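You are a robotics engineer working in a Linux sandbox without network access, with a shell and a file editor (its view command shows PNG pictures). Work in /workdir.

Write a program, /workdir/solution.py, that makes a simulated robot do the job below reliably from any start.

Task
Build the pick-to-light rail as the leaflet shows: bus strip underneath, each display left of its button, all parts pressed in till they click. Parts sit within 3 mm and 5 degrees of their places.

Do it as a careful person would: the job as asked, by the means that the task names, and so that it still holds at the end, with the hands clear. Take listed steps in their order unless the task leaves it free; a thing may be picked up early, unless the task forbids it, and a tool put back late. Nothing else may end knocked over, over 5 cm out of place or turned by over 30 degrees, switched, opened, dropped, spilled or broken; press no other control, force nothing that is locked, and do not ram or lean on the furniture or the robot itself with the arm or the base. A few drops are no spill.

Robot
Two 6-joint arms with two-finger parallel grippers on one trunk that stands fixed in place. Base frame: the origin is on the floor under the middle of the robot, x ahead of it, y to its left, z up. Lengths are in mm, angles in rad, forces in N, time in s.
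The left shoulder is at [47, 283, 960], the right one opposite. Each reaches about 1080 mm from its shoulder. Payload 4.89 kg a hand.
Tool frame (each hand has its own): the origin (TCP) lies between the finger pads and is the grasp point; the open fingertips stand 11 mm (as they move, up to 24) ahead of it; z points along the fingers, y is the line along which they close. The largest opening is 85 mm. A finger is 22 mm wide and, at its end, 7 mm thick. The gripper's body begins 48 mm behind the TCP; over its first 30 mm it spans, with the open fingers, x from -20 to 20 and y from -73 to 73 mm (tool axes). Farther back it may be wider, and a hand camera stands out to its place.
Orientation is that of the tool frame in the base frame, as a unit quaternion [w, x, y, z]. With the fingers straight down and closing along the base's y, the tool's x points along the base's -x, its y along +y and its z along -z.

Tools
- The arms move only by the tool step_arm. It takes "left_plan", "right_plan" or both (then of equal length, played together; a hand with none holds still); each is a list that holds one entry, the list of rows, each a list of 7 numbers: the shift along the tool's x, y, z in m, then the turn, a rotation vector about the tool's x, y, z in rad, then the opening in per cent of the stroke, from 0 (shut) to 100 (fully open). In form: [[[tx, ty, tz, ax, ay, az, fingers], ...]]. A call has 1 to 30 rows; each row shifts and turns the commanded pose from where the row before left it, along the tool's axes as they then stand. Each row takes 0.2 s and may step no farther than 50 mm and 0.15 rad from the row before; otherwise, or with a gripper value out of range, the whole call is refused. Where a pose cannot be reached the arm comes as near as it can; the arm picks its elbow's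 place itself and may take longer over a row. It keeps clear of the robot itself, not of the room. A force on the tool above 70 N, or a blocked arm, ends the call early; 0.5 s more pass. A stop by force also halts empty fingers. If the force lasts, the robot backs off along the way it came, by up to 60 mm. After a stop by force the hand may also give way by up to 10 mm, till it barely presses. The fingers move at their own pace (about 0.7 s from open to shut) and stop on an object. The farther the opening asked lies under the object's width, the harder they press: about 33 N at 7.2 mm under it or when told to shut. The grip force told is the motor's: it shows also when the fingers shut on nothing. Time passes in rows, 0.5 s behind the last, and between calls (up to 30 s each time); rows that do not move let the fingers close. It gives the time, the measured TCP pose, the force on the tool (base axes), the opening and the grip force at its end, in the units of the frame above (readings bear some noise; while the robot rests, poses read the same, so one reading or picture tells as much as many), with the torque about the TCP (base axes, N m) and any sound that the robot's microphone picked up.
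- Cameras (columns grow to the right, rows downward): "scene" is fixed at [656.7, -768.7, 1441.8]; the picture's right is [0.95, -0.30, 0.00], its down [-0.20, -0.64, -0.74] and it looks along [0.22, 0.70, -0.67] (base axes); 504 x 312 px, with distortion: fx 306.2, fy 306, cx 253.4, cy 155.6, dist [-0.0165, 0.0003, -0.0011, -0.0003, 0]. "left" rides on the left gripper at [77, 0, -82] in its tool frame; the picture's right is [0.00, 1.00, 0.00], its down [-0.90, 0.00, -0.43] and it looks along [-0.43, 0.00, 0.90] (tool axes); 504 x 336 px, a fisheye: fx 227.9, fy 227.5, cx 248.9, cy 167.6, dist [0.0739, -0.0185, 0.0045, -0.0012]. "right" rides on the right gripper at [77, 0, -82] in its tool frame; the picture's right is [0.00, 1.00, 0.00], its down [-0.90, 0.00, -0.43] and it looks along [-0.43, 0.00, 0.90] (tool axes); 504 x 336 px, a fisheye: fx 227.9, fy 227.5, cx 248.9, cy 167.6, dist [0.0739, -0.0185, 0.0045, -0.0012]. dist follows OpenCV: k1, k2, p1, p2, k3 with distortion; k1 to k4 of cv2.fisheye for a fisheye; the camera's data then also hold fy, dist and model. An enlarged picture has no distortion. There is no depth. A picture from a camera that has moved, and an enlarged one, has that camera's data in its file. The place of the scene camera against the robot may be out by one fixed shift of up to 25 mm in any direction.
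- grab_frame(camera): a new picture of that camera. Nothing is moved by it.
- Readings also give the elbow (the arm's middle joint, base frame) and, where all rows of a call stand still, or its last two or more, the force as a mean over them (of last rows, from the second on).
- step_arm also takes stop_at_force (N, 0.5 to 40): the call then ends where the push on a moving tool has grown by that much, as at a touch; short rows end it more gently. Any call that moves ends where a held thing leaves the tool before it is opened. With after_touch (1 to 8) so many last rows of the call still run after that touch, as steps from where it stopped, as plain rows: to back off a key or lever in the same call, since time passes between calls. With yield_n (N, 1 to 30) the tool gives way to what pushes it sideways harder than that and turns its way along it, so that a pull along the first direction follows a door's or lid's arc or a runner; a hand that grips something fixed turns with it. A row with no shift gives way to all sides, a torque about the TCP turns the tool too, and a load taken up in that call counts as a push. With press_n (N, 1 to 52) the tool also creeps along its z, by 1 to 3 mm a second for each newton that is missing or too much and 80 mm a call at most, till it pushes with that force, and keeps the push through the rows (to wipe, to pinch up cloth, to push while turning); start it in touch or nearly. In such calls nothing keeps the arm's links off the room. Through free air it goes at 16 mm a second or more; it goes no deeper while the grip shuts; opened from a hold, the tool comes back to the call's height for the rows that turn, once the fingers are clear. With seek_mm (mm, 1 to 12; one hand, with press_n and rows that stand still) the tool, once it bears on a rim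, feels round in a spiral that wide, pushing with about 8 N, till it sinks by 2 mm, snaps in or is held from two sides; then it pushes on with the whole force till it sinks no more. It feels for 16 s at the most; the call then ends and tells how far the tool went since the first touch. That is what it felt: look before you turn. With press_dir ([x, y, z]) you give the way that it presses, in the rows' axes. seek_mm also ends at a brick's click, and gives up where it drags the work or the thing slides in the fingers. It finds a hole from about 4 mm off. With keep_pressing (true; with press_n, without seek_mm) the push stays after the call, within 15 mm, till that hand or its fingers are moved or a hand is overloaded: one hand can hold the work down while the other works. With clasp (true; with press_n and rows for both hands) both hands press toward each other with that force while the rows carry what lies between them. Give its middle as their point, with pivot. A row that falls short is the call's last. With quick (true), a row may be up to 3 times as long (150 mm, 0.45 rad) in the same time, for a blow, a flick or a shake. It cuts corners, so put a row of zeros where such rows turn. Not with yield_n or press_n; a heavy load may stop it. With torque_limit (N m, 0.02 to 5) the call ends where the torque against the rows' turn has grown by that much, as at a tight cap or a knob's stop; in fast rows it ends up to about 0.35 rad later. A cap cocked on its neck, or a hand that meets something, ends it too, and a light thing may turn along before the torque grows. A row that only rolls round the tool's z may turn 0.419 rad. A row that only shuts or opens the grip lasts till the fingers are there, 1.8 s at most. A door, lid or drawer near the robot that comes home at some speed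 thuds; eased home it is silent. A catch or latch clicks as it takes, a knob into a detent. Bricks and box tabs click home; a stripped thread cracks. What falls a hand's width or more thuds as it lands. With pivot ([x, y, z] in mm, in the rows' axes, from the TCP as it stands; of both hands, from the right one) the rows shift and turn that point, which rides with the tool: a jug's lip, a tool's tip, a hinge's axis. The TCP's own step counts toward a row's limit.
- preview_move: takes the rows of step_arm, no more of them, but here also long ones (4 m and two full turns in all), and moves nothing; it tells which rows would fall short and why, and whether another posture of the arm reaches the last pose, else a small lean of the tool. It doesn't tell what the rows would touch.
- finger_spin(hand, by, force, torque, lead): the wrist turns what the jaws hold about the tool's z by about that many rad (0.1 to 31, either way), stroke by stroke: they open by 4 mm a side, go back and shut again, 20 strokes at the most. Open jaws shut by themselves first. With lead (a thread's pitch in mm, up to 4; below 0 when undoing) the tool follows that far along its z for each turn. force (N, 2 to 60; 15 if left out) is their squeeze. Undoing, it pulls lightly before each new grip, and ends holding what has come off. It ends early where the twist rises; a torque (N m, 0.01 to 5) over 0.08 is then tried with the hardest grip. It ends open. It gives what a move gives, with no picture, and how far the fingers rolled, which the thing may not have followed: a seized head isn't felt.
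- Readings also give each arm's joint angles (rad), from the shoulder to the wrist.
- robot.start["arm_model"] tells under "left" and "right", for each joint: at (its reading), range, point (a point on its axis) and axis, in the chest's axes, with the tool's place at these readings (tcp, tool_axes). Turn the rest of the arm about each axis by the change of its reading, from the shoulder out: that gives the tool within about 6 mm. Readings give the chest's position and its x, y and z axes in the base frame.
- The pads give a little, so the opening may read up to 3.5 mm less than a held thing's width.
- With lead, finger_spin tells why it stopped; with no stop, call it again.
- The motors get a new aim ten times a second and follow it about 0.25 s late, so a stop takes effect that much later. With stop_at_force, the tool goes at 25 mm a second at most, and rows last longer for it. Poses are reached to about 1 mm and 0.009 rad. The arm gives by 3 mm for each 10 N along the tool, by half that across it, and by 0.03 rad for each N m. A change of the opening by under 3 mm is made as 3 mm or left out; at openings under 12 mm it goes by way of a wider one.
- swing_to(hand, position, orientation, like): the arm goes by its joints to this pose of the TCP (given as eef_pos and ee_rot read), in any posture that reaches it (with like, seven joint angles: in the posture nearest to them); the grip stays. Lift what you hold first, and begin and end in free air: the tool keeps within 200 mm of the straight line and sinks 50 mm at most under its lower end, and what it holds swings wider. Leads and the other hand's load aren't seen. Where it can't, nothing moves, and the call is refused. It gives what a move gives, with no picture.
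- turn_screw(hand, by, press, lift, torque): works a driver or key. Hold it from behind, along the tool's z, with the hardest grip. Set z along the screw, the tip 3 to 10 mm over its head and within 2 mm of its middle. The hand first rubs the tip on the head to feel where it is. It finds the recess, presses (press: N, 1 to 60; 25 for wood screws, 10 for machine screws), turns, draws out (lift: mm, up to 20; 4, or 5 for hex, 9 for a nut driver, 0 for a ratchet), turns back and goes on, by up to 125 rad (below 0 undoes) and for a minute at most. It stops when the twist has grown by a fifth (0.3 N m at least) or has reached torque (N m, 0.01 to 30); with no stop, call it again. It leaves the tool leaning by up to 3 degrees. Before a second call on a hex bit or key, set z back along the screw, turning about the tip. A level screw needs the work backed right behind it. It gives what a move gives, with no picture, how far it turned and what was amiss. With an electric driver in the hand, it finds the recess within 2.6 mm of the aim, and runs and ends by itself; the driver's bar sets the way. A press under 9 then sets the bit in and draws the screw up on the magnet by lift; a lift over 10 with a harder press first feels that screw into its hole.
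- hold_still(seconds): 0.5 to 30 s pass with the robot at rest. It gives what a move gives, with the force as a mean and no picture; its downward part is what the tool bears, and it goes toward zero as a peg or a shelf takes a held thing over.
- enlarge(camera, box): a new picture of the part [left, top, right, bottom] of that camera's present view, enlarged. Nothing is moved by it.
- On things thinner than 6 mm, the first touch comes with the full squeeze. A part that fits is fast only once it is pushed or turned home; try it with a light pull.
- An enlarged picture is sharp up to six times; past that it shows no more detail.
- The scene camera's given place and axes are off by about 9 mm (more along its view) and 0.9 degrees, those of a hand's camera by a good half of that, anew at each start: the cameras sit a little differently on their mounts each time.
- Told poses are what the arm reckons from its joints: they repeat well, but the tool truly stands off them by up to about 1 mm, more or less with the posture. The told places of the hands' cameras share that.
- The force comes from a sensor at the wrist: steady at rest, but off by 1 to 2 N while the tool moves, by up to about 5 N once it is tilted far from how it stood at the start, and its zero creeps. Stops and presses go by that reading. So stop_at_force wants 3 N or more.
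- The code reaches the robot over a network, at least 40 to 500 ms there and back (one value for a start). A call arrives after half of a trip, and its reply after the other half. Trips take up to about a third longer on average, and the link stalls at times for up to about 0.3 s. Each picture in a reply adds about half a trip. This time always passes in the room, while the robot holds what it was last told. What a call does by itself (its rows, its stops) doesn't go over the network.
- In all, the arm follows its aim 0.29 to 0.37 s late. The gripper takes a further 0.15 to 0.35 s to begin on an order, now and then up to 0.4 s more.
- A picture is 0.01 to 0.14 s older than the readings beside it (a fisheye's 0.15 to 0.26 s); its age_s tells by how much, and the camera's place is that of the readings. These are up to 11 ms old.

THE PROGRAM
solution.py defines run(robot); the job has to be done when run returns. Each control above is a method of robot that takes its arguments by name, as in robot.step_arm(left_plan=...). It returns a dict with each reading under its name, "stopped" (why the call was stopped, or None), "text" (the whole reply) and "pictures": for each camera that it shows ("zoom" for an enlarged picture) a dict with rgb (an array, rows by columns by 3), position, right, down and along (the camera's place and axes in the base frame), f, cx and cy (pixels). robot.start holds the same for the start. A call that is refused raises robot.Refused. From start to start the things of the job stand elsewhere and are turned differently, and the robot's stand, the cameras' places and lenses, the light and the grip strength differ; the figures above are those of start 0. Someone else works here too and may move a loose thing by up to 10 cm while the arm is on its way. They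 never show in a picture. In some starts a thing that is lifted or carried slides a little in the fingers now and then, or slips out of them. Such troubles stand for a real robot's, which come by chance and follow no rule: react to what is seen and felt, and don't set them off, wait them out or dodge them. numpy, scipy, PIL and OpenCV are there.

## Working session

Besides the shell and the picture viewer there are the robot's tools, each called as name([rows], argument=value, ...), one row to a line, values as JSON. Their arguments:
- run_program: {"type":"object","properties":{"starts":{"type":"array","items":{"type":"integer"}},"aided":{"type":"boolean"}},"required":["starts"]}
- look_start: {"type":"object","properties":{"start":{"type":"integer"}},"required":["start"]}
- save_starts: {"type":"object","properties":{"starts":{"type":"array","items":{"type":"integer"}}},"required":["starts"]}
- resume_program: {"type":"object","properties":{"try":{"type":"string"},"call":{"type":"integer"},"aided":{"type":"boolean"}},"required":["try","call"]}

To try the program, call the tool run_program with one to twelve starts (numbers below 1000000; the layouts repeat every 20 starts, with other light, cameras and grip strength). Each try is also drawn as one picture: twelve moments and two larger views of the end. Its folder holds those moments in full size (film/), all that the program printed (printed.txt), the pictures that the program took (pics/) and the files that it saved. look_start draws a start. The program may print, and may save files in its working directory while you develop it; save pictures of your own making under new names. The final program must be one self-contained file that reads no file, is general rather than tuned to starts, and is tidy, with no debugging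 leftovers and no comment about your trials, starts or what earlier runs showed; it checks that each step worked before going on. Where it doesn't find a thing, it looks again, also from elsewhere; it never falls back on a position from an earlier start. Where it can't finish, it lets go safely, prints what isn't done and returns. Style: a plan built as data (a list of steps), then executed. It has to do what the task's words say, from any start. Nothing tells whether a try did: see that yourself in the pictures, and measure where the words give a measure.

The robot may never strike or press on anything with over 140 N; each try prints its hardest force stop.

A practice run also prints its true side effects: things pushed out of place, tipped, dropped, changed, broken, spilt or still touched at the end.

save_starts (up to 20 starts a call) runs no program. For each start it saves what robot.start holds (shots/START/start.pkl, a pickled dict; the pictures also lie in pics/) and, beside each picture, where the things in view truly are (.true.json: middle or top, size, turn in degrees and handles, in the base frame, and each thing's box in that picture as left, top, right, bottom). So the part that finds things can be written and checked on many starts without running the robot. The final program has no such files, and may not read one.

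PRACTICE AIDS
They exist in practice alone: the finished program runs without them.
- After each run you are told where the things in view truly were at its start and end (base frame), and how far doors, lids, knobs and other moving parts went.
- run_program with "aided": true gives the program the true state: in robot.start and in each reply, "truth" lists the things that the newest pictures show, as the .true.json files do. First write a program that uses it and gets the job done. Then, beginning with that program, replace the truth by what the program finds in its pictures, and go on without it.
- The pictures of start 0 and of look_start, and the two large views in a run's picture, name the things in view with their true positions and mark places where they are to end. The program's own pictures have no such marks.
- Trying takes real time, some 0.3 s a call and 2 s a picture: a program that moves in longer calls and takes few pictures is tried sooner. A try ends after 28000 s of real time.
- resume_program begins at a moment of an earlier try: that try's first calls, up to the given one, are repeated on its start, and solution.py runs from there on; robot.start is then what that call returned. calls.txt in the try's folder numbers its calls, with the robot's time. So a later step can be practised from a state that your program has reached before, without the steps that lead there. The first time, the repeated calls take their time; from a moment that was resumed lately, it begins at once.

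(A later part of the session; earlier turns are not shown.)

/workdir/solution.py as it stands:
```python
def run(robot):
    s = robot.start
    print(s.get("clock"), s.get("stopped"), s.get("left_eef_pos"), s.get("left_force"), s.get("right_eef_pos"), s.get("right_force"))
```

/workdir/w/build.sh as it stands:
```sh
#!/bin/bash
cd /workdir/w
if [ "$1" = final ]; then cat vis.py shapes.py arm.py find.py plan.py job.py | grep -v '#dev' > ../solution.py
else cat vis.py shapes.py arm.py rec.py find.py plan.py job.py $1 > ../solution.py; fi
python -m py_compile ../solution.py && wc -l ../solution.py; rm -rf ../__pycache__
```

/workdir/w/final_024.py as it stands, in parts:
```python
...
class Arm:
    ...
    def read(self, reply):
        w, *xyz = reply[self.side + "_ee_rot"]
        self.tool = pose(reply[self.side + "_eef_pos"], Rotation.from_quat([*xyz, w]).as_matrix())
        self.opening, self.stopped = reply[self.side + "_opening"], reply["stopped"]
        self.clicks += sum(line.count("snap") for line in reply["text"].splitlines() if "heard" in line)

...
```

resume_program(try="024_start118", call=157)

```text
start 118: the program ran to its end; ended at 332 s after 0 calls; force stops 1, the hardest at 70 N; side effects: pl end2 is still touched; picture: runs/026_start118/film.png
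truly, at the start (base frame, mm): light rail channel middle [791.0, -4.0, 749.0], turned -87.0 degrees; bus strip middle [719.0, -29.0, 754.0], turned -90.0 degrees; rail end cap middle [750.0, -365.0, 748.0], turned 145.0 degrees; long display module middle [666.0, -169.0, 751.0], turned 90.0 degrees; narrow blank cover middle [823.0, 320.0, 749.0], turned 179.0 degrees; short display module middle [663.0, 246.0, 751.0], turned 151.0 degrees; wide blank cover middle [855.0, -307.0, 749.0], turned 175.0 degrees; button module middle [945.0, -404.0, 751.0], turned -146.0 degrees; narrow blank cover middle [986.0, 99.0, 749.0], turned 23.0 degrees; short display module middle [983.0, -301.0, 751.0], turned 171.0 degrees; wide blank cover middle [940.0, -154.0, 749.0], turned -5.0 degrees; button module middle [885.0, 35.0, 751.0], turned -125.0 degrees; bay lamp middle [629.0, 63.0, 757.0], turned -100.0 degrees; rail end cap middle [883.0, 142.0, 748.0], turned 39.0 degrees
truly, at the end (base frame, mm): light rail channel middle [788.0, -4.0, 749.0], turned -87.0 degrees; bus strip middle [787.0, -4.0, 757.0], turned -87.0 degrees; rail end cap middle [750.0, -365.0, 748.0], turned 145.0 degrees; long display module middle [778.0, 182.0, 761.0], turned -87.0 degrees; narrow blank cover middle [823.0, 320.0, 749.0], turned 179.0 degrees; short display module middle [783.0, 90.0, 762.0], turned -87.0 degrees; wide blank cover middle [855.0, -307.0, 749.0], turned 175.0 degrees; button module middle [796.0, -167.0, 761.0], turned -87.0 degrees; narrow blank cover middle [986.0, 99.0, 749.0], turned 23.0 degrees; short display module middle [792.0, -88.0, 761.0], turned -87.0 degrees; wide blank cover middle [940.0, -154.0, 749.0], turned -5.0 degrees; button module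 middle [788.0, -19.0, 761.0], turned -87.0 degrees; bay lamp middle [798.0, -209.0, 767.0], turned -87.0 degrees; rail end cap middle [777.0, 231.0, 775.0], turned 93.0 degrees; leaflet middle [1143.0, 264.0, 873.0], turned -86.0 degrees
331.8 stopped in row 4 (left hand): the force on the tool changed by as much as was asked; the commanded pose now lies on the row's line, as far along as the tool got [775.9, 237.1, 795.6] [0.4, 0.7, -0.5] [480.5, -560.4, 1040.1] [-0.4, -0.4, 0.1]
```

resume_program(try="024_start118", call=83)

```text
start 118: the program ran to its end; ended at 185 s after 0 calls; force stops 1, the hardest at 70 N; side effects: pl short2 is still touched; picture: runs/027_start118/film.png
truly, at the start (base frame, mm): light rail channel middle [791.0, -4.0, 749.0], turned -87.0 degrees; bus strip middle [719.0, -29.0, 754.0], turned -90.0 degrees; rail end cap middle [750.0, -365.0, 748.0], turned 145.0 degrees; long display module middle [666.0, -169.0, 751.0], turned 90.0 degrees; narrow blank cover middle [823.0, 320.0, 749.0], turned 179.0 degrees; short display module middle [663.0, 246.0, 751.0], turned 151.0 degrees; wide blank cover middle [855.0, -307.0, 749.0], turned 175.0 degrees; button module middle [945.0, -404.0, 751.0], turned -146.0 degrees; narrow blank cover middle [986.0, 99.0, 749.0], turned 23.0 degrees; short display module middle [983.0, -301.0, 751.0], turned 171.0 degrees; wide blank cover middle [940.0, -154.0, 749.0], turned -5.0 degrees; button module middle [885.0, 35.0, 751.0], turned -125.0 degrees; bay lamp middle [629.0, 63.0, 757.0], turned -100.0 degrees; rail end cap middle [883.0, 142.0, 748.0], turned 39.0 degrees
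truly, at the end (base frame, mm): light rail channel middle [790.0, -4.0, 749.0], turned -87.0 degrees; bus strip middle [789.0, -3.0, 757.0], turned -87.0 degrees; rail end cap middle [750.0, -365.0, 748.0], turned 145.0 degrees; long display module middle [779.0, 182.0, 761.0], turned -87.0 degrees; narrow blank cover middle [823.0, 320.0, 749.0], turned 179.0 degrees; short display module middle [785.0, 90.0, 762.0], turned -87.0 degrees; wide blank cover middle [855.0, -307.0, 749.0], turned 175.0 degrees; button module middle [945.0, -404.0, 751.0], turned -146.0 degrees; narrow blank cover middle [986.0, 99.0, 749.0], turned 23.0 degrees; short display module middle [795.0, -88.0, 789.0], turned -87.0 degrees; wide blank cover middle [940.0, -154.0, 749.0], turned -5.0 degrees; button module middle [885.0, 35.0, 751.0], turned -125.0 degrees; bay lamp middle [629.0, 63.0, 757.0], turned -100.0 degrees; rail end cap middle [883.0, 142.0, 748.0], turned 39.0 degrees; rail layout card middle [1137.0, -219.0, 873.0], turned -90.0 degrees
185.4 None [480.9, 559.8, 1041.3] [-0.1, -0.2, 0.2] [795.1, -90.0, 811.3] [0.0, -0.2, -0.8]
```

resume_program(try="024_start118", call=59)

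```text
start 118: the program ran to its end; ended at 136 s after 0 calls; force stops 1, the hardest at 70 N; side effects: pl long1 is still touched; picture: runs/028_start118/film.png
truly, at the start (base frame, mm): light rail channel middle [791.0, -4.0, 749.0], turned -87.0 degrees; bus strip middle [719.0, -29.0, 754.0], turned -90.0 degrees; rail end cap middle [750.0, -365.0, 748.0], turned 145.0 degrees; long display module middle [666.0, -169.0, 751.0], turned 90.0 degrees; narrow blank cover middle [823.0, 320.0, 749.0], turned 179.0 degrees; short display module middle [663.0, 246.0, 751.0], turned 151.0 degrees; wide blank cover middle [855.0, -307.0, 749.0], turned 175.0 degrees; button module middle [945.0, -404.0, 751.0], turned -146.0 degrees; narrow blank cover middle [986.0, 99.0, 749.0], turned 23.0 degrees; short display module middle [983.0, -301.0, 751.0], turned 171.0 degrees; wide blank cover middle [940.0, -154.0, 749.0], turned -5.0 degrees; button module middle [885.0, 35.0, 751.0], turned -125.0 degrees; bay lamp middle [629.0, 63.0, 757.0], turned -100.0 degrees; rail end cap middle [883.0, 142.0, 748.0], turned 39.0 degrees
truly, at the end (base frame, mm): light rail channel middle [790.0, -4.0, 749.0], turned -87.0 degrees; bus strip middle [790.0, -4.0, 757.0], turned -87.0 degrees; rail end cap middle [750.0, -365.0, 748.0], turned 145.0 degrees; long display module middle [780.0, 182.0, 761.0], turned -87.0 degrees; narrow blank cover middle [823.0, 320.0, 749.0], turned 179.0 degrees; short display module middle [663.0, 246.0, 751.0], turned 151.0 degrees; wide blank cover middle [855.0, -307.0, 749.0], turned 175.0 degrees; button module middle [945.0, -404.0, 751.0], turned -146.0 degrees; narrow blank cover middle [986.0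, 99.0, 749.0], turned 23.0 degrees; short display module middle [983.0, -301.0, 751.0], turned 171.0 degrees; wide blank cover middle [940.0, -154.0, 749.0], turned -5.0 degrees; button module middle [885.0, 35.0, 751.0], turned -125.0 degrees; bay lamp middle [629.0, 63.0, 757.0], turned -100.0 degrees; rail end cap middle [883.0, 142.0, 748.0], turned 39.0 degrees; leaflet middle [1143.0, 264.0, 873.0], turned -86.0 degrees
135.5 stopped in row 6 (left hand): the force on the tool passed its limit at 70 N (the readings are from after the stop); the commanded pose is now the measured one [779.5, 192.7, 796.8] [-3.1, -0.6, 4.5] [479.8, -558.8, 1039.9] [-0.8, -0.1, 0.1]
```

```bash
cd /workdir && w/build.sh final && cmp solution.py w/final_024.py && cmp solution.py runs/024_start112/solution.py && echo identical
```

```text
1419 ../solution.py
identical
```

run_program(starts=[224,225,226,227,228,229,230,231,232,233,234,235])

```text
start 224: the program ran to its end; ended at 548 s after 263 calls; force stops 0; side effects: none; picture: runs/029_start224/film.png
truly, at the start (base frame, mm): light rail channel middle [826.0, -111.0, 749.0], turned -91.0 degrees; bus strip middle [626.0, -112.0, 754.0], turned -91.0 degrees; rail end cap middle [712.0, -221.0, 748.0], turned -1.0 degrees; long display module middle [841.0, -552.0, 751.0], turned -126.0 degrees; narrow blank cover middle [758.0, -66.0, 749.0], turned 147.0 degrees; short display module middle [828.0, 214.0, 751.0], turned -90.0 degrees; wide blank cover middle [758.0, -498.0, 749.0], turned 31.0 degrees; button module middle [947.0, -291.0, 751.0], turned 6.0 degrees; narrow blank cover middle [758.0, -235.0, 749.0], turned 12.0 degrees; short display module middle [964.0, -518.0, 751.0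], turned -158.0 degrees; wide blank cover middle [923.0, 288.0, 749.0], turned 94.0 degrees; button module middle [715.0, 65.0, 751.0], turned -23.0 degrees; bay lamp middle [952.0, 161.0, 757.0], turned -168.0 degrees; rail end cap middle [878.0, 372.0, 748.0], turned 142.0 degrees
truly, at the end (base frame, mm): light rail channel middle [818.0, -110.0, 749.0], turned -91.0 degrees; bus strip middle [819.0, -110.0, 757.0], turned -91.0 degrees; rail end cap middle [813.0, -346.0, 762.0], turned 89.0 degrees; long display module middle [823.0, 76.0, 761.0], turned -92.0 degrees; narrow blank cover middle [822.0, 23.0, 760.0], turned 88.0 degrees; short display module middle [821.0, -16.0, 762.0], turned -91.0 degrees; wide blank cover middle [815.0, -239.0, 760.0], turned 89.0 degrees; button module middle [818.0, -125.0, 761.0], turned 89.0 degrees; narrow blank cover middle [817.0, -155.0, 760.0], turned 88.0 degrees; short display module middle [816.0, -194.0, 762.0], turned -91.0 degrees; wide blank cover middle [819.0, -91.0, 760.0], turned 88.0 degrees; button module middle [814.0, -273.0, 762.0], turned -91.0 degrees; bay lamp middle [813.0, -315.0, 767.0], turned 89.0 degrees; rail end cap middle [824.0, 126.0, 762.0], turned -91.0 degrees
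The rail is built.

start 225: the program ran to its end; ended at 605 s after 281 calls; force stops 0; side effects: none; picture: runs/029_start225/film.png
truly, at the start (base frame, mm): light rail channel middle [796.0, -28.0, 749.0], turned -86.0 degrees; bus strip middle [663.0, -23.0, 754.0], turned -85.0 degrees; rail end cap middle [742.0, -375.0, 748.0], turned 169.0 degrees; long display module middle [899.0, -344.0, 751.0], turned 67.0 degrees; narrow blank cover middle [1064.0, 81.0, 749.0], turned 107.0 degrees; short display module middle [787.0, 304.0, 751.0], turned -54.0 degrees; wide blank cover middle [886.0, -257.0, 749.0], turned -7.0 degrees; button module middle [641.0, -351.0, 751.0], turned -113.0 degrees; narrow blank cover middle [985.0, -283.0, 749.0], turned 172.0 degrees; short display module middle [906.0, -143.0, 751.0], turned -144.0 degrees; wide blank cover middle [708.0, 390.0, 749.0], turned 16.0 degrees; button module middle [815.0, 439.0, 751.0], turned -94.0 degrees; bay lamp middle [925.0, 384.0, 757.0], turned -32.0 degrees; rail end cap middle [948.0, 289.0, 748.0], turned 139.0 degrees
truly, at the end (base frame, mm): light rail channel middle [790.0, -29.0, 749.0], turned -86.0 degrees; bus strip middle [791.0, -28.0, 757.0], turned -86.0 degrees; rail end cap middle [808.0, -264.0, 762.0], turned 94.0 degrees; long display module middle [777.0, 157.0, 762.0], turned -85.0 degrees; narrow blank cover middle [780.0, 104.0, 760.0], turned 95.0 degrees; short display module middle [797.0, -113.0, 761.0], turned -86.0 degrees; wide blank cover middle [789.0, -9.0, 760.0], turned 94.0 degrees; button module middle [792.0, -44.0, 762.0], turned -85.0 degrees; narrow blank cover middle [794.0, -73.0, 760.0], turned -86.0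 degrees; short display module middle [783.0, 65.0, 761.0], turned -86.0 degrees; wide blank cover middle [800.0, -157.0, 760.0], turned 94.0 degrees; button module middle [803.0, -191.0, 762.0], turned -86.0 degrees; bay lamp middle [806.0, -233.0, 767.0], turned -86.0 degrees; rail end cap middle [773.0, 206.0, 762.0], turned -85.0 degrees
The rail is built.

start 226: the program ran to its end; ended at 672 s after 296 calls; force stops 0; side effects: none; picture: runs/029_start226/film.png
truly, at the start (base frame, mm): light rail channel middle [812.0, -26.0, 749.0], turned -89.0 degrees; bus strip middle [714.0, 79.0, 754.0], turned -94.0 degrees; rail end cap middle [911.0, 69.0, 748.0], turned 117.0 degrees; long display module middle [963.0, -330.0, 751.0], turned -16.0 degrees; narrow blank cover middle [799.0, 388.0, 749.0], turned 66.0 degrees; short display module middle [964.0, 331.0, 751.0], turned -46.0 degrees; wide blank cover middle [708.0, -192.0, 749.0], turned -17.0 degrees; button module middle [682.0, -361.0, 751.0], turned 141.0 degrees; narrow blank cover middle [884.0, -125.0, 749.0], turned -100.0 degrees; short display module middle [762.0, -348.0, 751.0], turned 52.0 degrees; wide blank cover middle [962.0, 162.0, 749.0], turned 116.0 degrees; button module middle [841.0, 264.0, 751.0], turned 176.0 degrees; bay lamp middle [636.0, 243.0, 757.0], turned -63.0 degrees; rail end cap middle [935.0, 4.0, 748.0], turned -141.0 degrees
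truly, at the end (base frame, mm): light rail channel middle [804.0, -26.0, 749.0], turned -89.0 degrees; bus strip middle [804.0, -26.0, 757.0], turned -89.0 degrees; rail end cap middle [802.0, 210.0, 762.0], turned 91.0 degrees; long display module middle [802.0, 160.0, 762.0], turned -90.0 degrees; narrow blank cover middle [804.0, -71.0, 760.0], turned 91.0 degrees; short display module middle [803.0, 68.0, 761.0], turned -90.0 degrees; wide blank cover middle [804.0, -7.0, 760.0], turned -90.0 degrees; button module middle [806.0, -189.0, 761.0], turned 90.0 degrees; narrow blank cover middle [803.0, 107.0, 760.0], turned -88.0 degrees; short display module middle [805.0, -110.0, 762.0], turned -89.0 degrees; wide blank cover middle [805.0, -155.0, 760.0], turned 90.0 degrees; button module middle [804.0, -41.0, 762.0], turned 91.0 degrees; bay lamp middle [806.0, -231.0, 767.0], turned -89.0 degrees; rail end cap middle [806.0, -262.0, 762.0], turned -89.0 degrees
The rail is built.

start 227: the program ran to its end; ended at 632 s after 303 calls; force stops 0; side effects: none; picture: runs/029_start227/film.png
truly, at the start (base frame, mm): light rail channel middle [822.0, 266.0, 749.0], turned -85.0 degrees; bus strip middle [615.0, 120.0, 754.0], turned 93.0 degrees; rail end cap middle [723.0, -8.0, 748.0], turned 115.0 degrees; long display module middle [748.0, -339.0, 751.0], turned 143.0 degrees; narrow blank cover middle [952.0, 28.0, 749.0], turned -6.0 degrees; short display module middle [708.0, 366.0, 751.0], turned 40.0 degrees; wide blank cover middle [630.0, -159.0, 749.0], turned 52.0 degrees; button module middle [867.0, -228.0, 751.0], turned -70.0 degrees; narrow blank cover middle [967.0, 108.0, 749.0], turned 79.0 degrees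; short display module middle [705.0, -131.0, 751.0], turned 73.0 degrees; wide blank cover middle [896.0, 448.0, 749.0], turned 176.0 degrees; button module middle [717.0, 57.0, 751.0], turned -110.0 degrees; bay lamp middle [932.0, 304.0, 757.0], turned -165.0 degrees; rail end cap middle [738.0, 526.0, 748.0], turned 169.0 degrees
truly, at the end (base frame, mm): light rail channel middle [813.0, 267.0, 749.0], turned -85.0 degrees; bus strip middle [813.0, 267.0, 757.0], turned -85.0 degrees; rail end cap middle [833.0, 31.0, 762.0], turned 95.0 degrees; long display module middle [798.0, 452.0, 762.0], turned -85.0 degrees; narrow blank cover middle [817.0, 222.0, 760.0], turned -85.0 degrees; short display module middle [806.0, 360.0, 761.0], turned -86.0 degrees; wide blank cover middle [824.0, 139.0, 760.0], turned 95.0 degrees; button module middle [827.0, 104.0, 762.0], turned -85.0 degrees; narrow blank cover middle [803.0, 400.0, 760.0], turned 95.0 degrees; short display module middle [820.0, 183.0, 762.0], turned -85.0 degrees; wide blank cover middle [812.0, 286.0, 760.0], turned 95.0 degrees; button module middle [815.0, 251.0, 761.0], turned -85.0 degrees; bay lamp middle [830.0, 62.0, 767.0], turned 94.0 degrees; rail end cap middle [794.0, 502.0, 762.0], turned -85.0 degrees
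fit the cap in place 1 from the arrow: the cap is no longer where it was
The rail is built.

start 228: the program ran to its end; ended at 537 s after 247 calls; force stops 0; side effects: none; picture: runs/029_start228/film.png
truly, at the start (base frame, mm): light rail channel middle [800.0, 41.0, 749.0], turned -89.0 degrees; bus strip middle [724.0, 111.0, 754.0], turned -94.0 degrees; rail end cap middle [901.0, 171.0, 748.0], turned 3.0 degrees; long display module middle [879.0, -53.0, 751.0], turned 105.0 degrees; narrow blank cover middle [983.0, 391.0, 749.0], turned -77.0 degrees; short display module middle [679.0, 446.0, 751.0], turned -164.0 degrees; wide blank cover middle [962.0, -64.0, 749.0], turned 127.0 degrees; button module middle [637.0, -78.0, 751.0], turned 124.0 degrees; narrow blank cover middle [837.0, -281.0, 749.0], turned -2.0 degrees; short display module middle [947.0, -185.0, 751.0], turned -180.0 degrees; wide blank cover middle [979.0, 59.0, 749.0], turned -16.0 degrees; button module middle [833.0, 329.0, 751.0], turned -130.0 degrees; bay lamp middle [777.0, 498.0, 757.0], turned 146.0 degrees; rail end cap middle [618.0, 199.0, 748.0], turned 62.0 degrees
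truly, at the end (base frame, mm): light rail channel middle [790.0, 42.0, 749.0], turned -88.0 degrees; bus strip middle [789.0, 41.0, 757.0], turned -88.0 degrees; rail end cap middle [783.0, 277.0, 762.0], turned 92.0 degrees; long display module middle [785.0, 228.0, 762.0], turned -89.0 degrees; narrow blank cover middle [786.0, 175.0, 760.0], turned -89.0 degrees; short display module middle [787.0, 135.0, 762.0], turned -89.0 degrees; wide blank cover middle [793.0, -87.0, 760.0], turned 92.0 degrees; button module middle [790.0, 27.0, 762.0], turned 92.0 degrees; narrow blank cover middle [791.0, -3.0, 760.0], turned 91.0 degrees; short display module middle [792.0, -43.0, 762.0], turned -89.0 degrees; wide blank cover middle [789.0, 61.0, 760.0], turned -88.0 degrees; button module middle [794.0, -122.0, 761.0], turned -88.0 degrees; bay lamp middle [795.0, -163.0, 767.0], turned 92.0 degrees; rail end cap middle [796.0, -194.0, 762.0], turned 92.0 degrees
The rail is built.

start 229: the program ran to its end; ended at 741 s after 302 calls; force stops 0; side effects: none; picture: runs/029_start229/film.png
truly, at the start (base frame, mm): light rail channel middle [828.0, 3.0, 749.0], turned -94.0 degrees; bus strip middle [713.0, 50.0, 754.0], turned -90.0 degrees; rail end cap middle [663.0, -186.0, 748.0], turned 7.0 degrees; long display module middle [945.0, -395.0, 751.0], turned 44.0 degrees; narrow blank cover middle [890.0, 388.0, 749.0], turned -167.0 degrees; short display module middle [954.0, 176.0, 751.0], turned 158.0 degrees; wide blank cover middle [950.0, -297.0, 749.0], turned -111.0 degrees; button module middle [647.0, -397.0, 751.0], turned 19.0 degrees; narrow blank cover middle [758.0, -17.0, 749.0], turned -165.0 degrees;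 short display module middle [957.0, -102.0, 751.0], turned 100.0 degrees; wide blank cover middle [912.0, 5.0, 749.0], turned 160.0 degrees; button module middle [820.0, 366.0, 751.0], turned -33.0 degrees; bay lamp middle [639.0, 287.0, 757.0], turned -131.0 degrees; rail end cap middle [967.0, 326.0, 748.0], turned -176.0 degrees
truly, at the end (base frame, mm): light rail channel middle [819.0, 3.0, 749.0], turned -94.0 degrees; bus strip middle [819.0, 3.0, 757.0], turned -95.0 degrees; rail end cap middle [801.0, -232.0, 762.0], turned 85.0 degrees; long display module middle [834.0, 189.0, 761.0], turned -95.0 degrees; narrow blank cover middle [816.0, -41.0, 760.0], turned 86.0 degrees; short display module middle [827.0, 97.0, 761.0], turned -95.0 degrees; wide blank cover middle [809.0, -125.0, 760.0], turned -94.0 degrees; button module middle [807.0, -159.0, 762.0], turned 86.0 degrees; narrow blank cover middle [830.0, 136.0, 760.0], turned -94.0 degrees; short display module middle [813.0, -81.0, 762.0], turned -95.0 degrees; wide blank cover middle [821.0, 23.0, 760.0], turned 85.0 degrees; button module middle [818.0, -12.0, 762.0], turned -94.0 degrees; bay lamp middle [803.0, -201.0, 767.0], turned -94.0 degrees; rail end cap middle [838.0, 238.0, 762.0], turned -95.0 degrees
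fit the button in place 7 from the arrow: the arm was stopped on its way: stopped in row 6 (left hand): the held thing left the tool; the commanded pose is now the measured one
The rail is built.

start 230: the program ran to its end; ended at 592 s after 305 calls; force stops 0; side effects: none; picture: runs/029_start230/film.png
truly, at the start (base frame, mm): light rail channel middle [781.0, 116.0, 749.0], turned -88.0 degrees; bus strip middle [719.0, 97.0, 754.0], turned -90.0 degrees; rail end cap middle [817.0, -185.0, 748.0], turned 98.0 degrees; long display module middle [700.0, -271.0, 751.0], turned -169.0 degrees; narrow blank cover middle [865.0, 516.0, 749.0], turned -44.0 degrees; short display module middle [785.0, 426.0, 751.0], turned -124.0 degrees; wide blank cover middle [857.0, 9.0, 749.0], turned -58.0 degrees; button module middle [645.0, 116.0, 751.0], turned 108.0 degrees; narrow blank cover middle [928.0, 236.0, 749.0], turned 89.0 degrees; short display module middle [968.0, -129.0, 751.0], turned -53.0 degrees; wide blank cover middle [926.0, 418.0, 749.0], turned 168.0 degrees; button module middle [650.0, 206.0, 751.0], turned 30.0 degrees; bay lamp middle [664.0, 296.0, 757.0], turned -89.0 degrees; rail end cap middle [906.0, 73.0, 748.0], turned 124.0 degrees
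truly, at the end (base frame, mm): light rail channel middle [776.0, 117.0, 749.0], turned -88.0 degrees; bus strip middle [776.0, 118.0, 757.0], turned -88.0 degrees; rail end cap middle [785.0, -118.0, 762.0], turned 92.0 degrees; long display module middle [769.0, 303.0, 762.0], turned -88.0 degrees; narrow blank cover middle [778.0, 73.0, 760.0], turned -87.0 degrees; short display module middle [772.0, 211.0, 761.0], turned -88.0 degrees; wide blank cover middle [775.0, 137.0, 760.0], turned -87.0 degrees; button module middle [777.0, 102.0, 762.0], turned 92.0 degrees; narrow blank cover middle [771.0, 251.0, 760.0], turned 92.0 degrees; short display module middle [779.0, 33.0, 761.0], turned -88.0 degrees; wide blank cover middle [781.0, -11.0, 760.0], turned 92.0 degrees; button module middle [782.0, -45.0, 761.0], turned 92.0 degrees; bay lamp middle [784.0, -87.0, 767.0], turned -88.0 degrees; rail end cap middle [767.0, 353.0, 762.0], turned 92.0 degrees
fit the short display in place 9 from the arrow: the arm was stopped on its way: stopped in row 6 (left hand): the held thing left the tool; the commanded pose is now the measured one
The rail is built.

start 231: the program ran to its end; ended at 623 s after 313 calls; force stops 0; side effects: none; picture: runs/029_start231/film.png
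truly, at the start (base frame, mm): light rail channel middle [832.0, 22.0, 749.0], turned -91.0 degrees; bus strip middle [758.0, 28.0, 754.0], turned -93.0 degrees; rail end cap middle [920.0, 156.0, 748.0], turned 46.0 degrees; long display module middle [867.0, -352.0, 751.0], turned -44.0 degrees; narrow blank cover middle [981.0, 53.0, 749.0], turned -102.0 degrees; short display module middle [683.0, 49.0, 751.0], turned -75.0 degrees; wide blank cover middle [948.0, -440.0, 749.0], turned 34.0 degrees; button module middle [1026.0, -211.0, 751.0], turned 171.0 degrees; narrow blank cover middle [923.0, -145.0, 749.0], turned 97.0 degrees; short display module middle [751.0, -390.0, 751.0], turned 0.0 degrees; wide blank cover middle [963.0, -30.0, 749.0], turned -169.0 degrees; button module middle [941.0, 246.0, 751.0], turned -10.0 degrees; bay lamp middle [714.0, 340.0, 757.0], turned -178.0 degrees; rail end cap middle [1010.0, 186.0, 748.0], turned 1.0 degrees
truly, at the end (base frame, mm): light rail channel middle [826.0, 21.0, 749.0], turned -91.0 degrees; bus strip middle [826.0, 21.0, 757.0], turned -91.0 degrees; rail end cap middle [832.0, 257.0, 762.0], turned 88.0 degrees; long display module middle [831.0, 207.0, 762.0], turned -92.0 degrees; narrow blank cover middle [829.0, 154.0, 760.0], turned -90.0 degrees; short display module middle [828.0, 115.0, 762.0], turned -91.0 degrees; wide blank cover middle [823.0, -107.0, 760.0], turned 89.0 degrees; button module middle [822.0, -142.0, 762.0], turned 89.0 degrees; narrow blank cover middle [825.0, -23.0, 760.0], turned 89.0 degrees; short display module middle [824.0, -63.0, 761.0], turned -91.0 degrees; wide blank cover middle [827.0, 41.0, 760.0], turned -91.0 degrees; button module middle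 [826.0, 6.0, 762.0], turned -91.0 degrees; bay lamp middle [821.0, -184.0, 767.0], turned -92.0 degrees; rail end cap middle [820.0, -215.0, 762.0], turned 88.0 degrees
fit the narrow cover in place 8 from the arrow: the narrow cover is no longer where it was
The rail is built.

start 232: the program ran to its end; ended at 639 s after 314 calls; force stops 0; side effects: none; picture: runs/029_start232/film.png
truly, at the start (base frame, mm): light rail channel middle [873.0, 194.0, 749.0], turned -90.0 degrees; bus strip middle [797.0, 127.0, 754.0], turned 88.0 degrees; rail end cap middle [834.0, -248.0, 748.0], turned -126.0 degrees; long display module middle [741.0, -275.0, 751.0], turned 105.0 degrees; narrow blank cover middle [954.0, 241.0, 749.0], turned 80.0 degrees; short display module middle [754.0, 472.0, 751.0], turned 121.0 degrees; wide blank cover middle [864.0, -141.0, 749.0], turned -137.0 degrees; button module middle [800.0, -145.0, 751.0], turned 0.0 degrees; narrow blank cover middle [999.0, -184.0, 749.0], turned 178.0 degrees; short display module middle [710.0, -69.0, 751.0], turned -103.0 degrees; wide blank cover middle [1007.0, 431.0, 749.0], turned 97.0 degrees; button module middle [837.0, 522.0, 751.0], turned 136.0 degrees; bay lamp middle [717.0, 226.0, 757.0], turned 155.0 degrees; rail end cap middle [732.0, 348.0, 748.0], turned 58.0 degrees
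truly, at the end (base frame, mm): light rail channel middle [867.0, 195.0, 749.0], turned -90.0 degrees; bus strip middle [867.0, 194.0, 757.0], turned -90.0 degrees; rail end cap middle [866.0, -41.0, 762.0], turned -90.0 degrees; long display module middle [867.0, 381.0, 762.0], turned -90.0 degrees; narrow blank cover middle [867.0, 328.0, 760.0], turned 90.0 degrees; short display module middle [867.0, 289.0, 761.0], turned -90.0 degrees; wide blank cover middle [867.0, 66.0, 760.0], turned -90.0 degrees; button module middle [867.0, 180.0, 762.0], turned 90.0 degrees; narrow blank cover middle [867.0, 150.0, 760.0], turned -90.0 degrees; short display module middle [867.0, 111.0, 762.0], turned -90.0 degrees; wide blank cover middle [867.0, 214.0, 760.0], turned 90.0 degrees; button module middle [866.0, 32.0, 761.0], turned 90.0 degrees; bay lamp middle [866.0, -10.0, 767.0], turned 90.0 degrees; rail end cap middle [867.0, 431.0, 762.0], turned 90.0 degrees
fit the cap in place 13 from the arrow: the cap is no longer where it was
The rail is built.

start 233: the program ran to its end; ended at 606 s after 291 calls; force stops 0; side effects: none; picture: runs/029_start233/film.png
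truly, at the start (base frame, mm): light rail channel middle [806.0, -58.0, 749.0], turned -90.0 degrees; bus strip middle [733.0, 36.0, 754.0], turned -92.0 degrees; rail end cap middle [1016.0, -241.0, 748.0], turned 106.0 degrees; long display module middle [707.0, -414.0, 751.0], turned -55.0 degrees; narrow blank cover middle [647.0, 60.0, 749.0], turned -60.0 degrees; short display module middle [987.0, 166.0, 751.0], turned 107.0 degrees; wide blank cover middle [948.0, -216.0, 749.0], turned -71.0 degrees; button module middle [703.0, -326.0, 751.0], turned -159.0 degrees; narrow blank cover middle [643.0, -112.0, 749.0], turned -9.0 degrees; short display module middle [899.0, -142.0, 751.0], turned -78.0 degrees; wide blank cover middle [940.0, -37.0, 749.0], turned 146.0 degrees; button module middle [772.0, 365.0, 751.0], turned 123.0 degrees; bay lamp middle [660.0, 218.0, 757.0], turned -79.0 degrees; rail end cap middle [933.0, 51.0, 748.0], turned -149.0 degrees
truly, at the end (base frame, mm): light rail channel middle [802.0, -58.0, 749.0], turned -90.0 degrees; bus strip middle [801.0, -59.0, 757.0], turned -90.0 degrees; rail end cap middle [801.0, -294.0, 762.0], turned 90.0 degrees; long display module middle [802.0, 128.0, 762.0], turned -90.0 degrees; narrow blank cover middle [802.0, 75.0, 760.0], turned -91.0 degrees; short display module middle [802.0, -142.0, 762.0], turned -90.0 degrees; wide blank cover middle [802.0, -187.0, 760.0], turned -90.0 degrees; button module middle [802.0, -73.0, 762.0], turned -90.0 degrees; narrow blank cover middle [802.0, -103.0, 760.0], turned -90.0 degrees; short display module middle [802.0, 36.0, 761.0], turned -90.0 degrees; wide blank cover middle [802.0, -39.0, 760.0], turned 90.0 degrees; button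 module middle [802.0, -221.0, 761.0], turned 90.0 degrees; bay lamp middle [802.0, -263.0, 767.0], turned -90.0 degrees; rail end cap middle [802.0, 178.0, 762.0], turned -90.0 degrees
The rail is built.

start 234: the program ran to its end; ended at 539 s after 267 calls; force stops 0; side effects: none; picture: runs/029_start234/film.png
truly, at the start (base frame, mm): light rail channel middle [795.0, 140.0, 749.0], turned -95.0 degrees; bus strip middle [707.0, 74.0, 754.0], turned -93.0 degrees; rail end cap middle [961.0, -234.0, 748.0], turned -57.0 degrees; long display module middle [776.0, -340.0, 751.0], turned -116.0 degrees; narrow blank cover middle [640.0, 469.0, 749.0], turned 132.0 degrees; short display module middle [975.0, 194.0, 751.0], turned -13.0 degrees; wide blank cover middle [1000.0, 23.0, 749.0], turned -107.0 degrees; button module middle [802.0, -186.0, 751.0], turned -69.0 degrees; narrow blank cover middle [632.0, 57.0, 749.0], turned 47.0 degrees; short display module middle [681.0, -239.0, 751.0], turned -54.0 degrees; wide blank cover middle [890.0, 126.0, 749.0], turned -179.0 degrees; button module middle [899.0, 264.0, 751.0], turned 101.0 degrees; bay lamp middle [816.0, 510.0, 757.0], turned 150.0 degrees; rail end cap middle [947.0, 378.0, 748.0], turned -19.0 degrees
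truly, at the end (base frame, mm): light rail channel middle [788.0, 142.0, 749.0], turned -95.0 degrees; bus strip middle [788.0, 142.0, 757.0], turned -95.0 degrees; rail end cap middle [767.0, -93.0, 762.0], turned -95.0 degrees; long display module middle [804.0, 327.0, 762.0], turned -95.0 degrees; narrow blank cover middle [800.0, 275.0, 760.0], turned 85.0 degrees; short display module middle [796.0, 235.0, 762.0], turned -96.0 degrees; wide blank cover middle [776.0, 14.0, 760.0], turned -95.0 degrees; button module middle [773.0, -20.0, 762.0], turned -95.0 degrees; narrow blank cover middle [784.0, 97.0, 760.0], turned 85.0 degrees; short display module middle [780.0, 58.0, 762.0], turned -95.0 degrees; wide blank cover middle [789.0, 161.0, 760.0], turned -95.0 degrees; button module middle [786.0, 127.0, 762.0], turned 85.0 degrees; bay lamp middle [770.0, -62.0, 767.0], turned 85.0 degrees; rail end cap middle [809.0, 377.0, 762.0], turned 85.0 degrees
The rail is built.

start 235: the program ran to its end; ended at 607 s after 306 calls; force stops 0; side effects: none; picture: runs/029_start235/film.png
truly, at the start (base frame, mm): light rail channel middle [805.0, 149.0, 749.0], turned 86.0 degrees; bus strip middle [678.0, 99.0, 754.0], turned 105.0 degrees; rail end cap middle [891.0, -254.0, 748.0], turned -136.0 degrees; long display module middle [858.0, -168.0, 751.0], turned 119.0 degrees; narrow blank cover middle [890.0, 378.0, 749.0], turned -78.0 degrees; short display module middle [721.0, 540.0, 751.0], turned 179.0 degrees; wide blank cover middle [656.0, -181.0, 749.0], turned -52.0 degrees; button module middle [766.0, -214.0, 751.0], turned 108.0 degrees; narrow blank cover middle [828.0, -342.0, 749.0], turned 35.0 degrees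; short display module middle [894.0, -7.0, 751.0], turned 41.0 degrees; wide blank cover middle [952.0, -109.0, 749.0], turned -163.0 degrees; button module middle [953.0, 111.0, 751.0], turned 157.0 degrees; bay lamp middle [646.0, 432.0, 757.0], turned -5.0 degrees; rail end cap middle [807.0, 456.0, 748.0], turned -137.0 degrees
truly, at the end (base frame, mm): light rail channel middle [798.0, 147.0, 749.0], turned 86.0 degrees; bus strip middle [797.0, 147.0, 757.0], turned 86.0 degrees; rail end cap middle [783.0, -88.0, 762.0], turned -94.0 degrees; long display module middle [786.0, -38.0, 762.0], turned 87.0 degrees; narrow blank cover middle [800.0, 192.0, 760.0], turned -94.0 degrees; short display module middle [803.0, 231.0, 762.0], turned 86.0 degrees; wide blank cover middle [806.0, 276.0, 760.0], turned -93.0 degrees; button module middle [808.0, 310.0, 762.0], turned 86.0 degrees; narrow blank cover middle [789.0, 14.0, 760.0], turned 86.0 degrees; short display module middle [792.0, 54.0, 762.0], turned 87.0 degrees; wide blank cover middle [796.0, 128.0, 760.0], turned -94.0 degrees; button module middle [798.0, 162.0, 761.0], turned 86.0 degrees; bay lamp middle [810.0, 352.0, 767.0], turned -94.0 degrees; rail end cap middle [812.0, 383.0, 762.0], turned -93.0 degrees
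fit the cap in place 1 from the arrow: the cap is no longer where it was
The rail is built.
```

```bash
cd /workdir && python - <<'EOF'
src=open('w/chk24.py').read()
head,rest=src.split('D={',1);tail=rest.split('"}',1)[1]
D='''D={
224:"818,-110,749,-91 819,-110,757,-91 813,-346,762,89 823,76,761,-92 822,23,760,88 821,-16,762,-91 815,-239,760,89 818,-125,761,89 817,-155,760,88 816,-194,762,-91 819,-91,760,88 814,-273,762,-91 813,-315,767,89 824,126,762,-91",
225:"790,-29,749,-86 791,-28,757,-86 808,-264,762,94 777,157,762,-85 780,104,760,95 797,-113,761,-86 789,-9,760,94 792,-44,762,-85 794,-73,760,-86 783,65,761,-86 800,-157,760,94 803,-191,762,-86 806,-233,767,-86 773,206,762,-85",
226:"804,-26,749,-89 804,-26,757,-89 802,210,762,91 802,160,762,-90 804,-71,760,91 803,68,761,-90 804,-7,760,-90 806,-189,761,90 803,107,760,-88 805,-110,762,-89 805,-155,760,90 804,-41,762,91 806,-231,767,-89 806,-262,762,-89",
227:"813,267,749,-85 813,267,757,-85 833,31,762,95 798,452,762,-85 817,222,760,-85 806,360,761,-86 824,139,760,95 827,104,762,-85 803,400,760,95 820,183,762,-85 812,286,760,95 815,251,761,-85 830,62,767,94 794,502,762,-85",
228:"790,42,749,-88 789,41,757,-88 783,277,762,92 785,228,762,-89 786,175,760,-89 787,135,762,-89 793,-87,760,92 790,27,762,92 791,-3,760,91 792,-43,762,-89 789,61,760,-88 794,-122,761,-88 795,-163,767,92 796,-194,762,92",
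229:"819,3,749,-94 819,3,757,-95 801,-232,762,85 834,189,761,-95 816,-41,760,86 827,97,761,-95 809,-125,760,-94 807,-159,762,86 830,136,760,-94 813,-81,762,-95 821,23,760,85 818,-12,762,-94 803,-201,767,-94 838,238,762,-95",
230:"776,117,749,-88 776,118,757,-88 785,-118,762,92 769,303,762,-88 778,73,760,-87 772,211,761,-88 775,137,760,-87 777,102,762,92 771,251,760,92 779,33,761,-88 781,-11,760,92 782,-45,761,92 784,-87,767,-88 767,353,762,92",
231:"826,21,749,-91 826,21,757,-91 832,257,762,88 831,207,762,-92 829,154,760,-90 828,115,762,-91 823,-107,760,89 822,-142,762,89 825,-23,760,89 824,-63,761,-91 827,41,760,-91 826,6,762,-91 821,-184,767,-92 820,-215,762,88",
232:"867,195,749,-90 867,194,757,-90 866,-41,762,-90 867,381,762,-90 867,328,760,90 867,289,761,-90 867,66,760,-90 867,180,762,90 867,150,760,-90 867,111,762,-90 867,214,760,90 866,32,761,90 866,-10,767,90 867,431,762,90",
233:"802,-58,749,-90 801,-59,757,-90 801,-294,762,90 802,128,762,-90 802,75,760,-91 802,-142,762,-90 802,-187,760,-90 802,-73,762,-90 802,-103,760,-90 802,36,761,-90 802,-39,760,90 802,-221,761,90 802,-263,767,-90 802,178,762,-90",
234:"788,142,749,-95 788,142,757,-95 767,-93,762,-95 804,327,762,-95 800,275,760,85 796,235,762,-96 776,14,760,-95 773,-20,762,-95 784,97,760,85 780,58,762,-95 789,161,760,-95 786,127,762,85 770,-62,767,85 809,377,762,85",
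235:"798,147,749,86 797,147,757,86 783,-88,762,-94 786,-38,762,87 800,192,760,-94 803,231,762,86 806,276,760,-93 808,310,762,86 789,14,760,86 792,54,762,87 796,128,760,-94 798,162,761,86 810,352,767,-94 812,383,762,-93"}'''
exec(head+D+tail)
EOF
cmp solution.py w/final_024.py && echo "final in place"
```

```text
224 13 pockets; worst 1.0 mm, 1 deg, height 0.5
225 13 pockets; worst 1.4 mm, 1 deg, height 0.5
226 13 pockets; worst 0.7 mm, 1 deg, height 0.5
227 13 pockets; worst 1.4 mm, 1 deg, height 0.5
228 13 pockets; worst 1.4 mm, 1 deg, height 0.5
229 13 pockets; worst 1.0 mm, 1 deg, height 0.5
230 13 pockets; worst 1.0 mm, 1 deg, height 0.5
231 13 pockets; worst 0.7 mm, 1 deg, height 0.5
232 13 pockets; worst 1.0 mm, 0 deg, height 0.5
233 13 pockets; worst 1.4 mm, 1 deg, height 0.5
234 13 pockets; worst 0.9 mm, 1 deg, height 0.5
235 13 pockets; worst 1.0 mm, 1 deg, height 0.5
final in place
```

View /workdir/runs/029_start229/film.png

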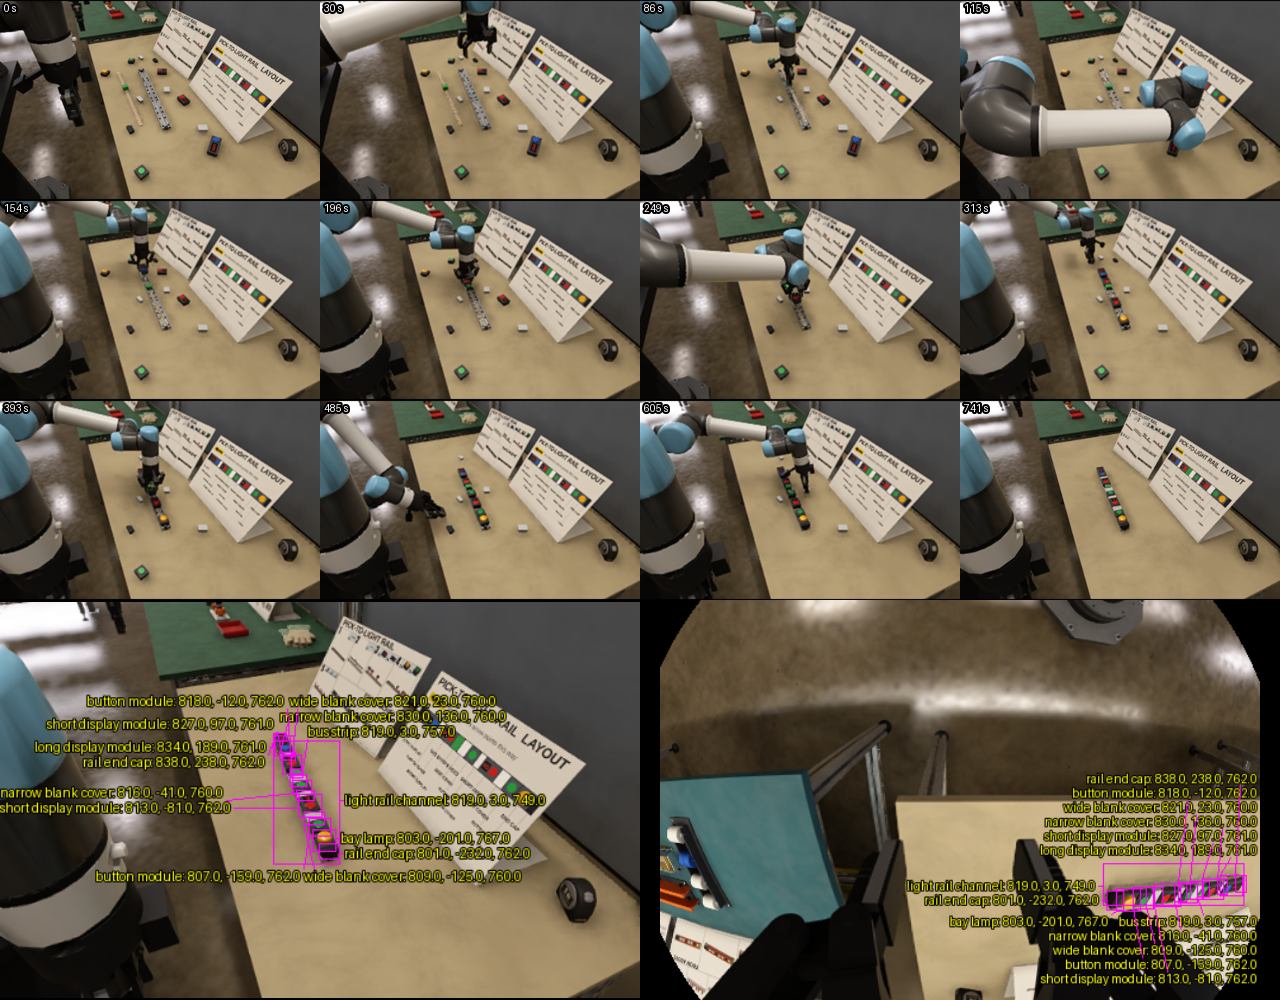

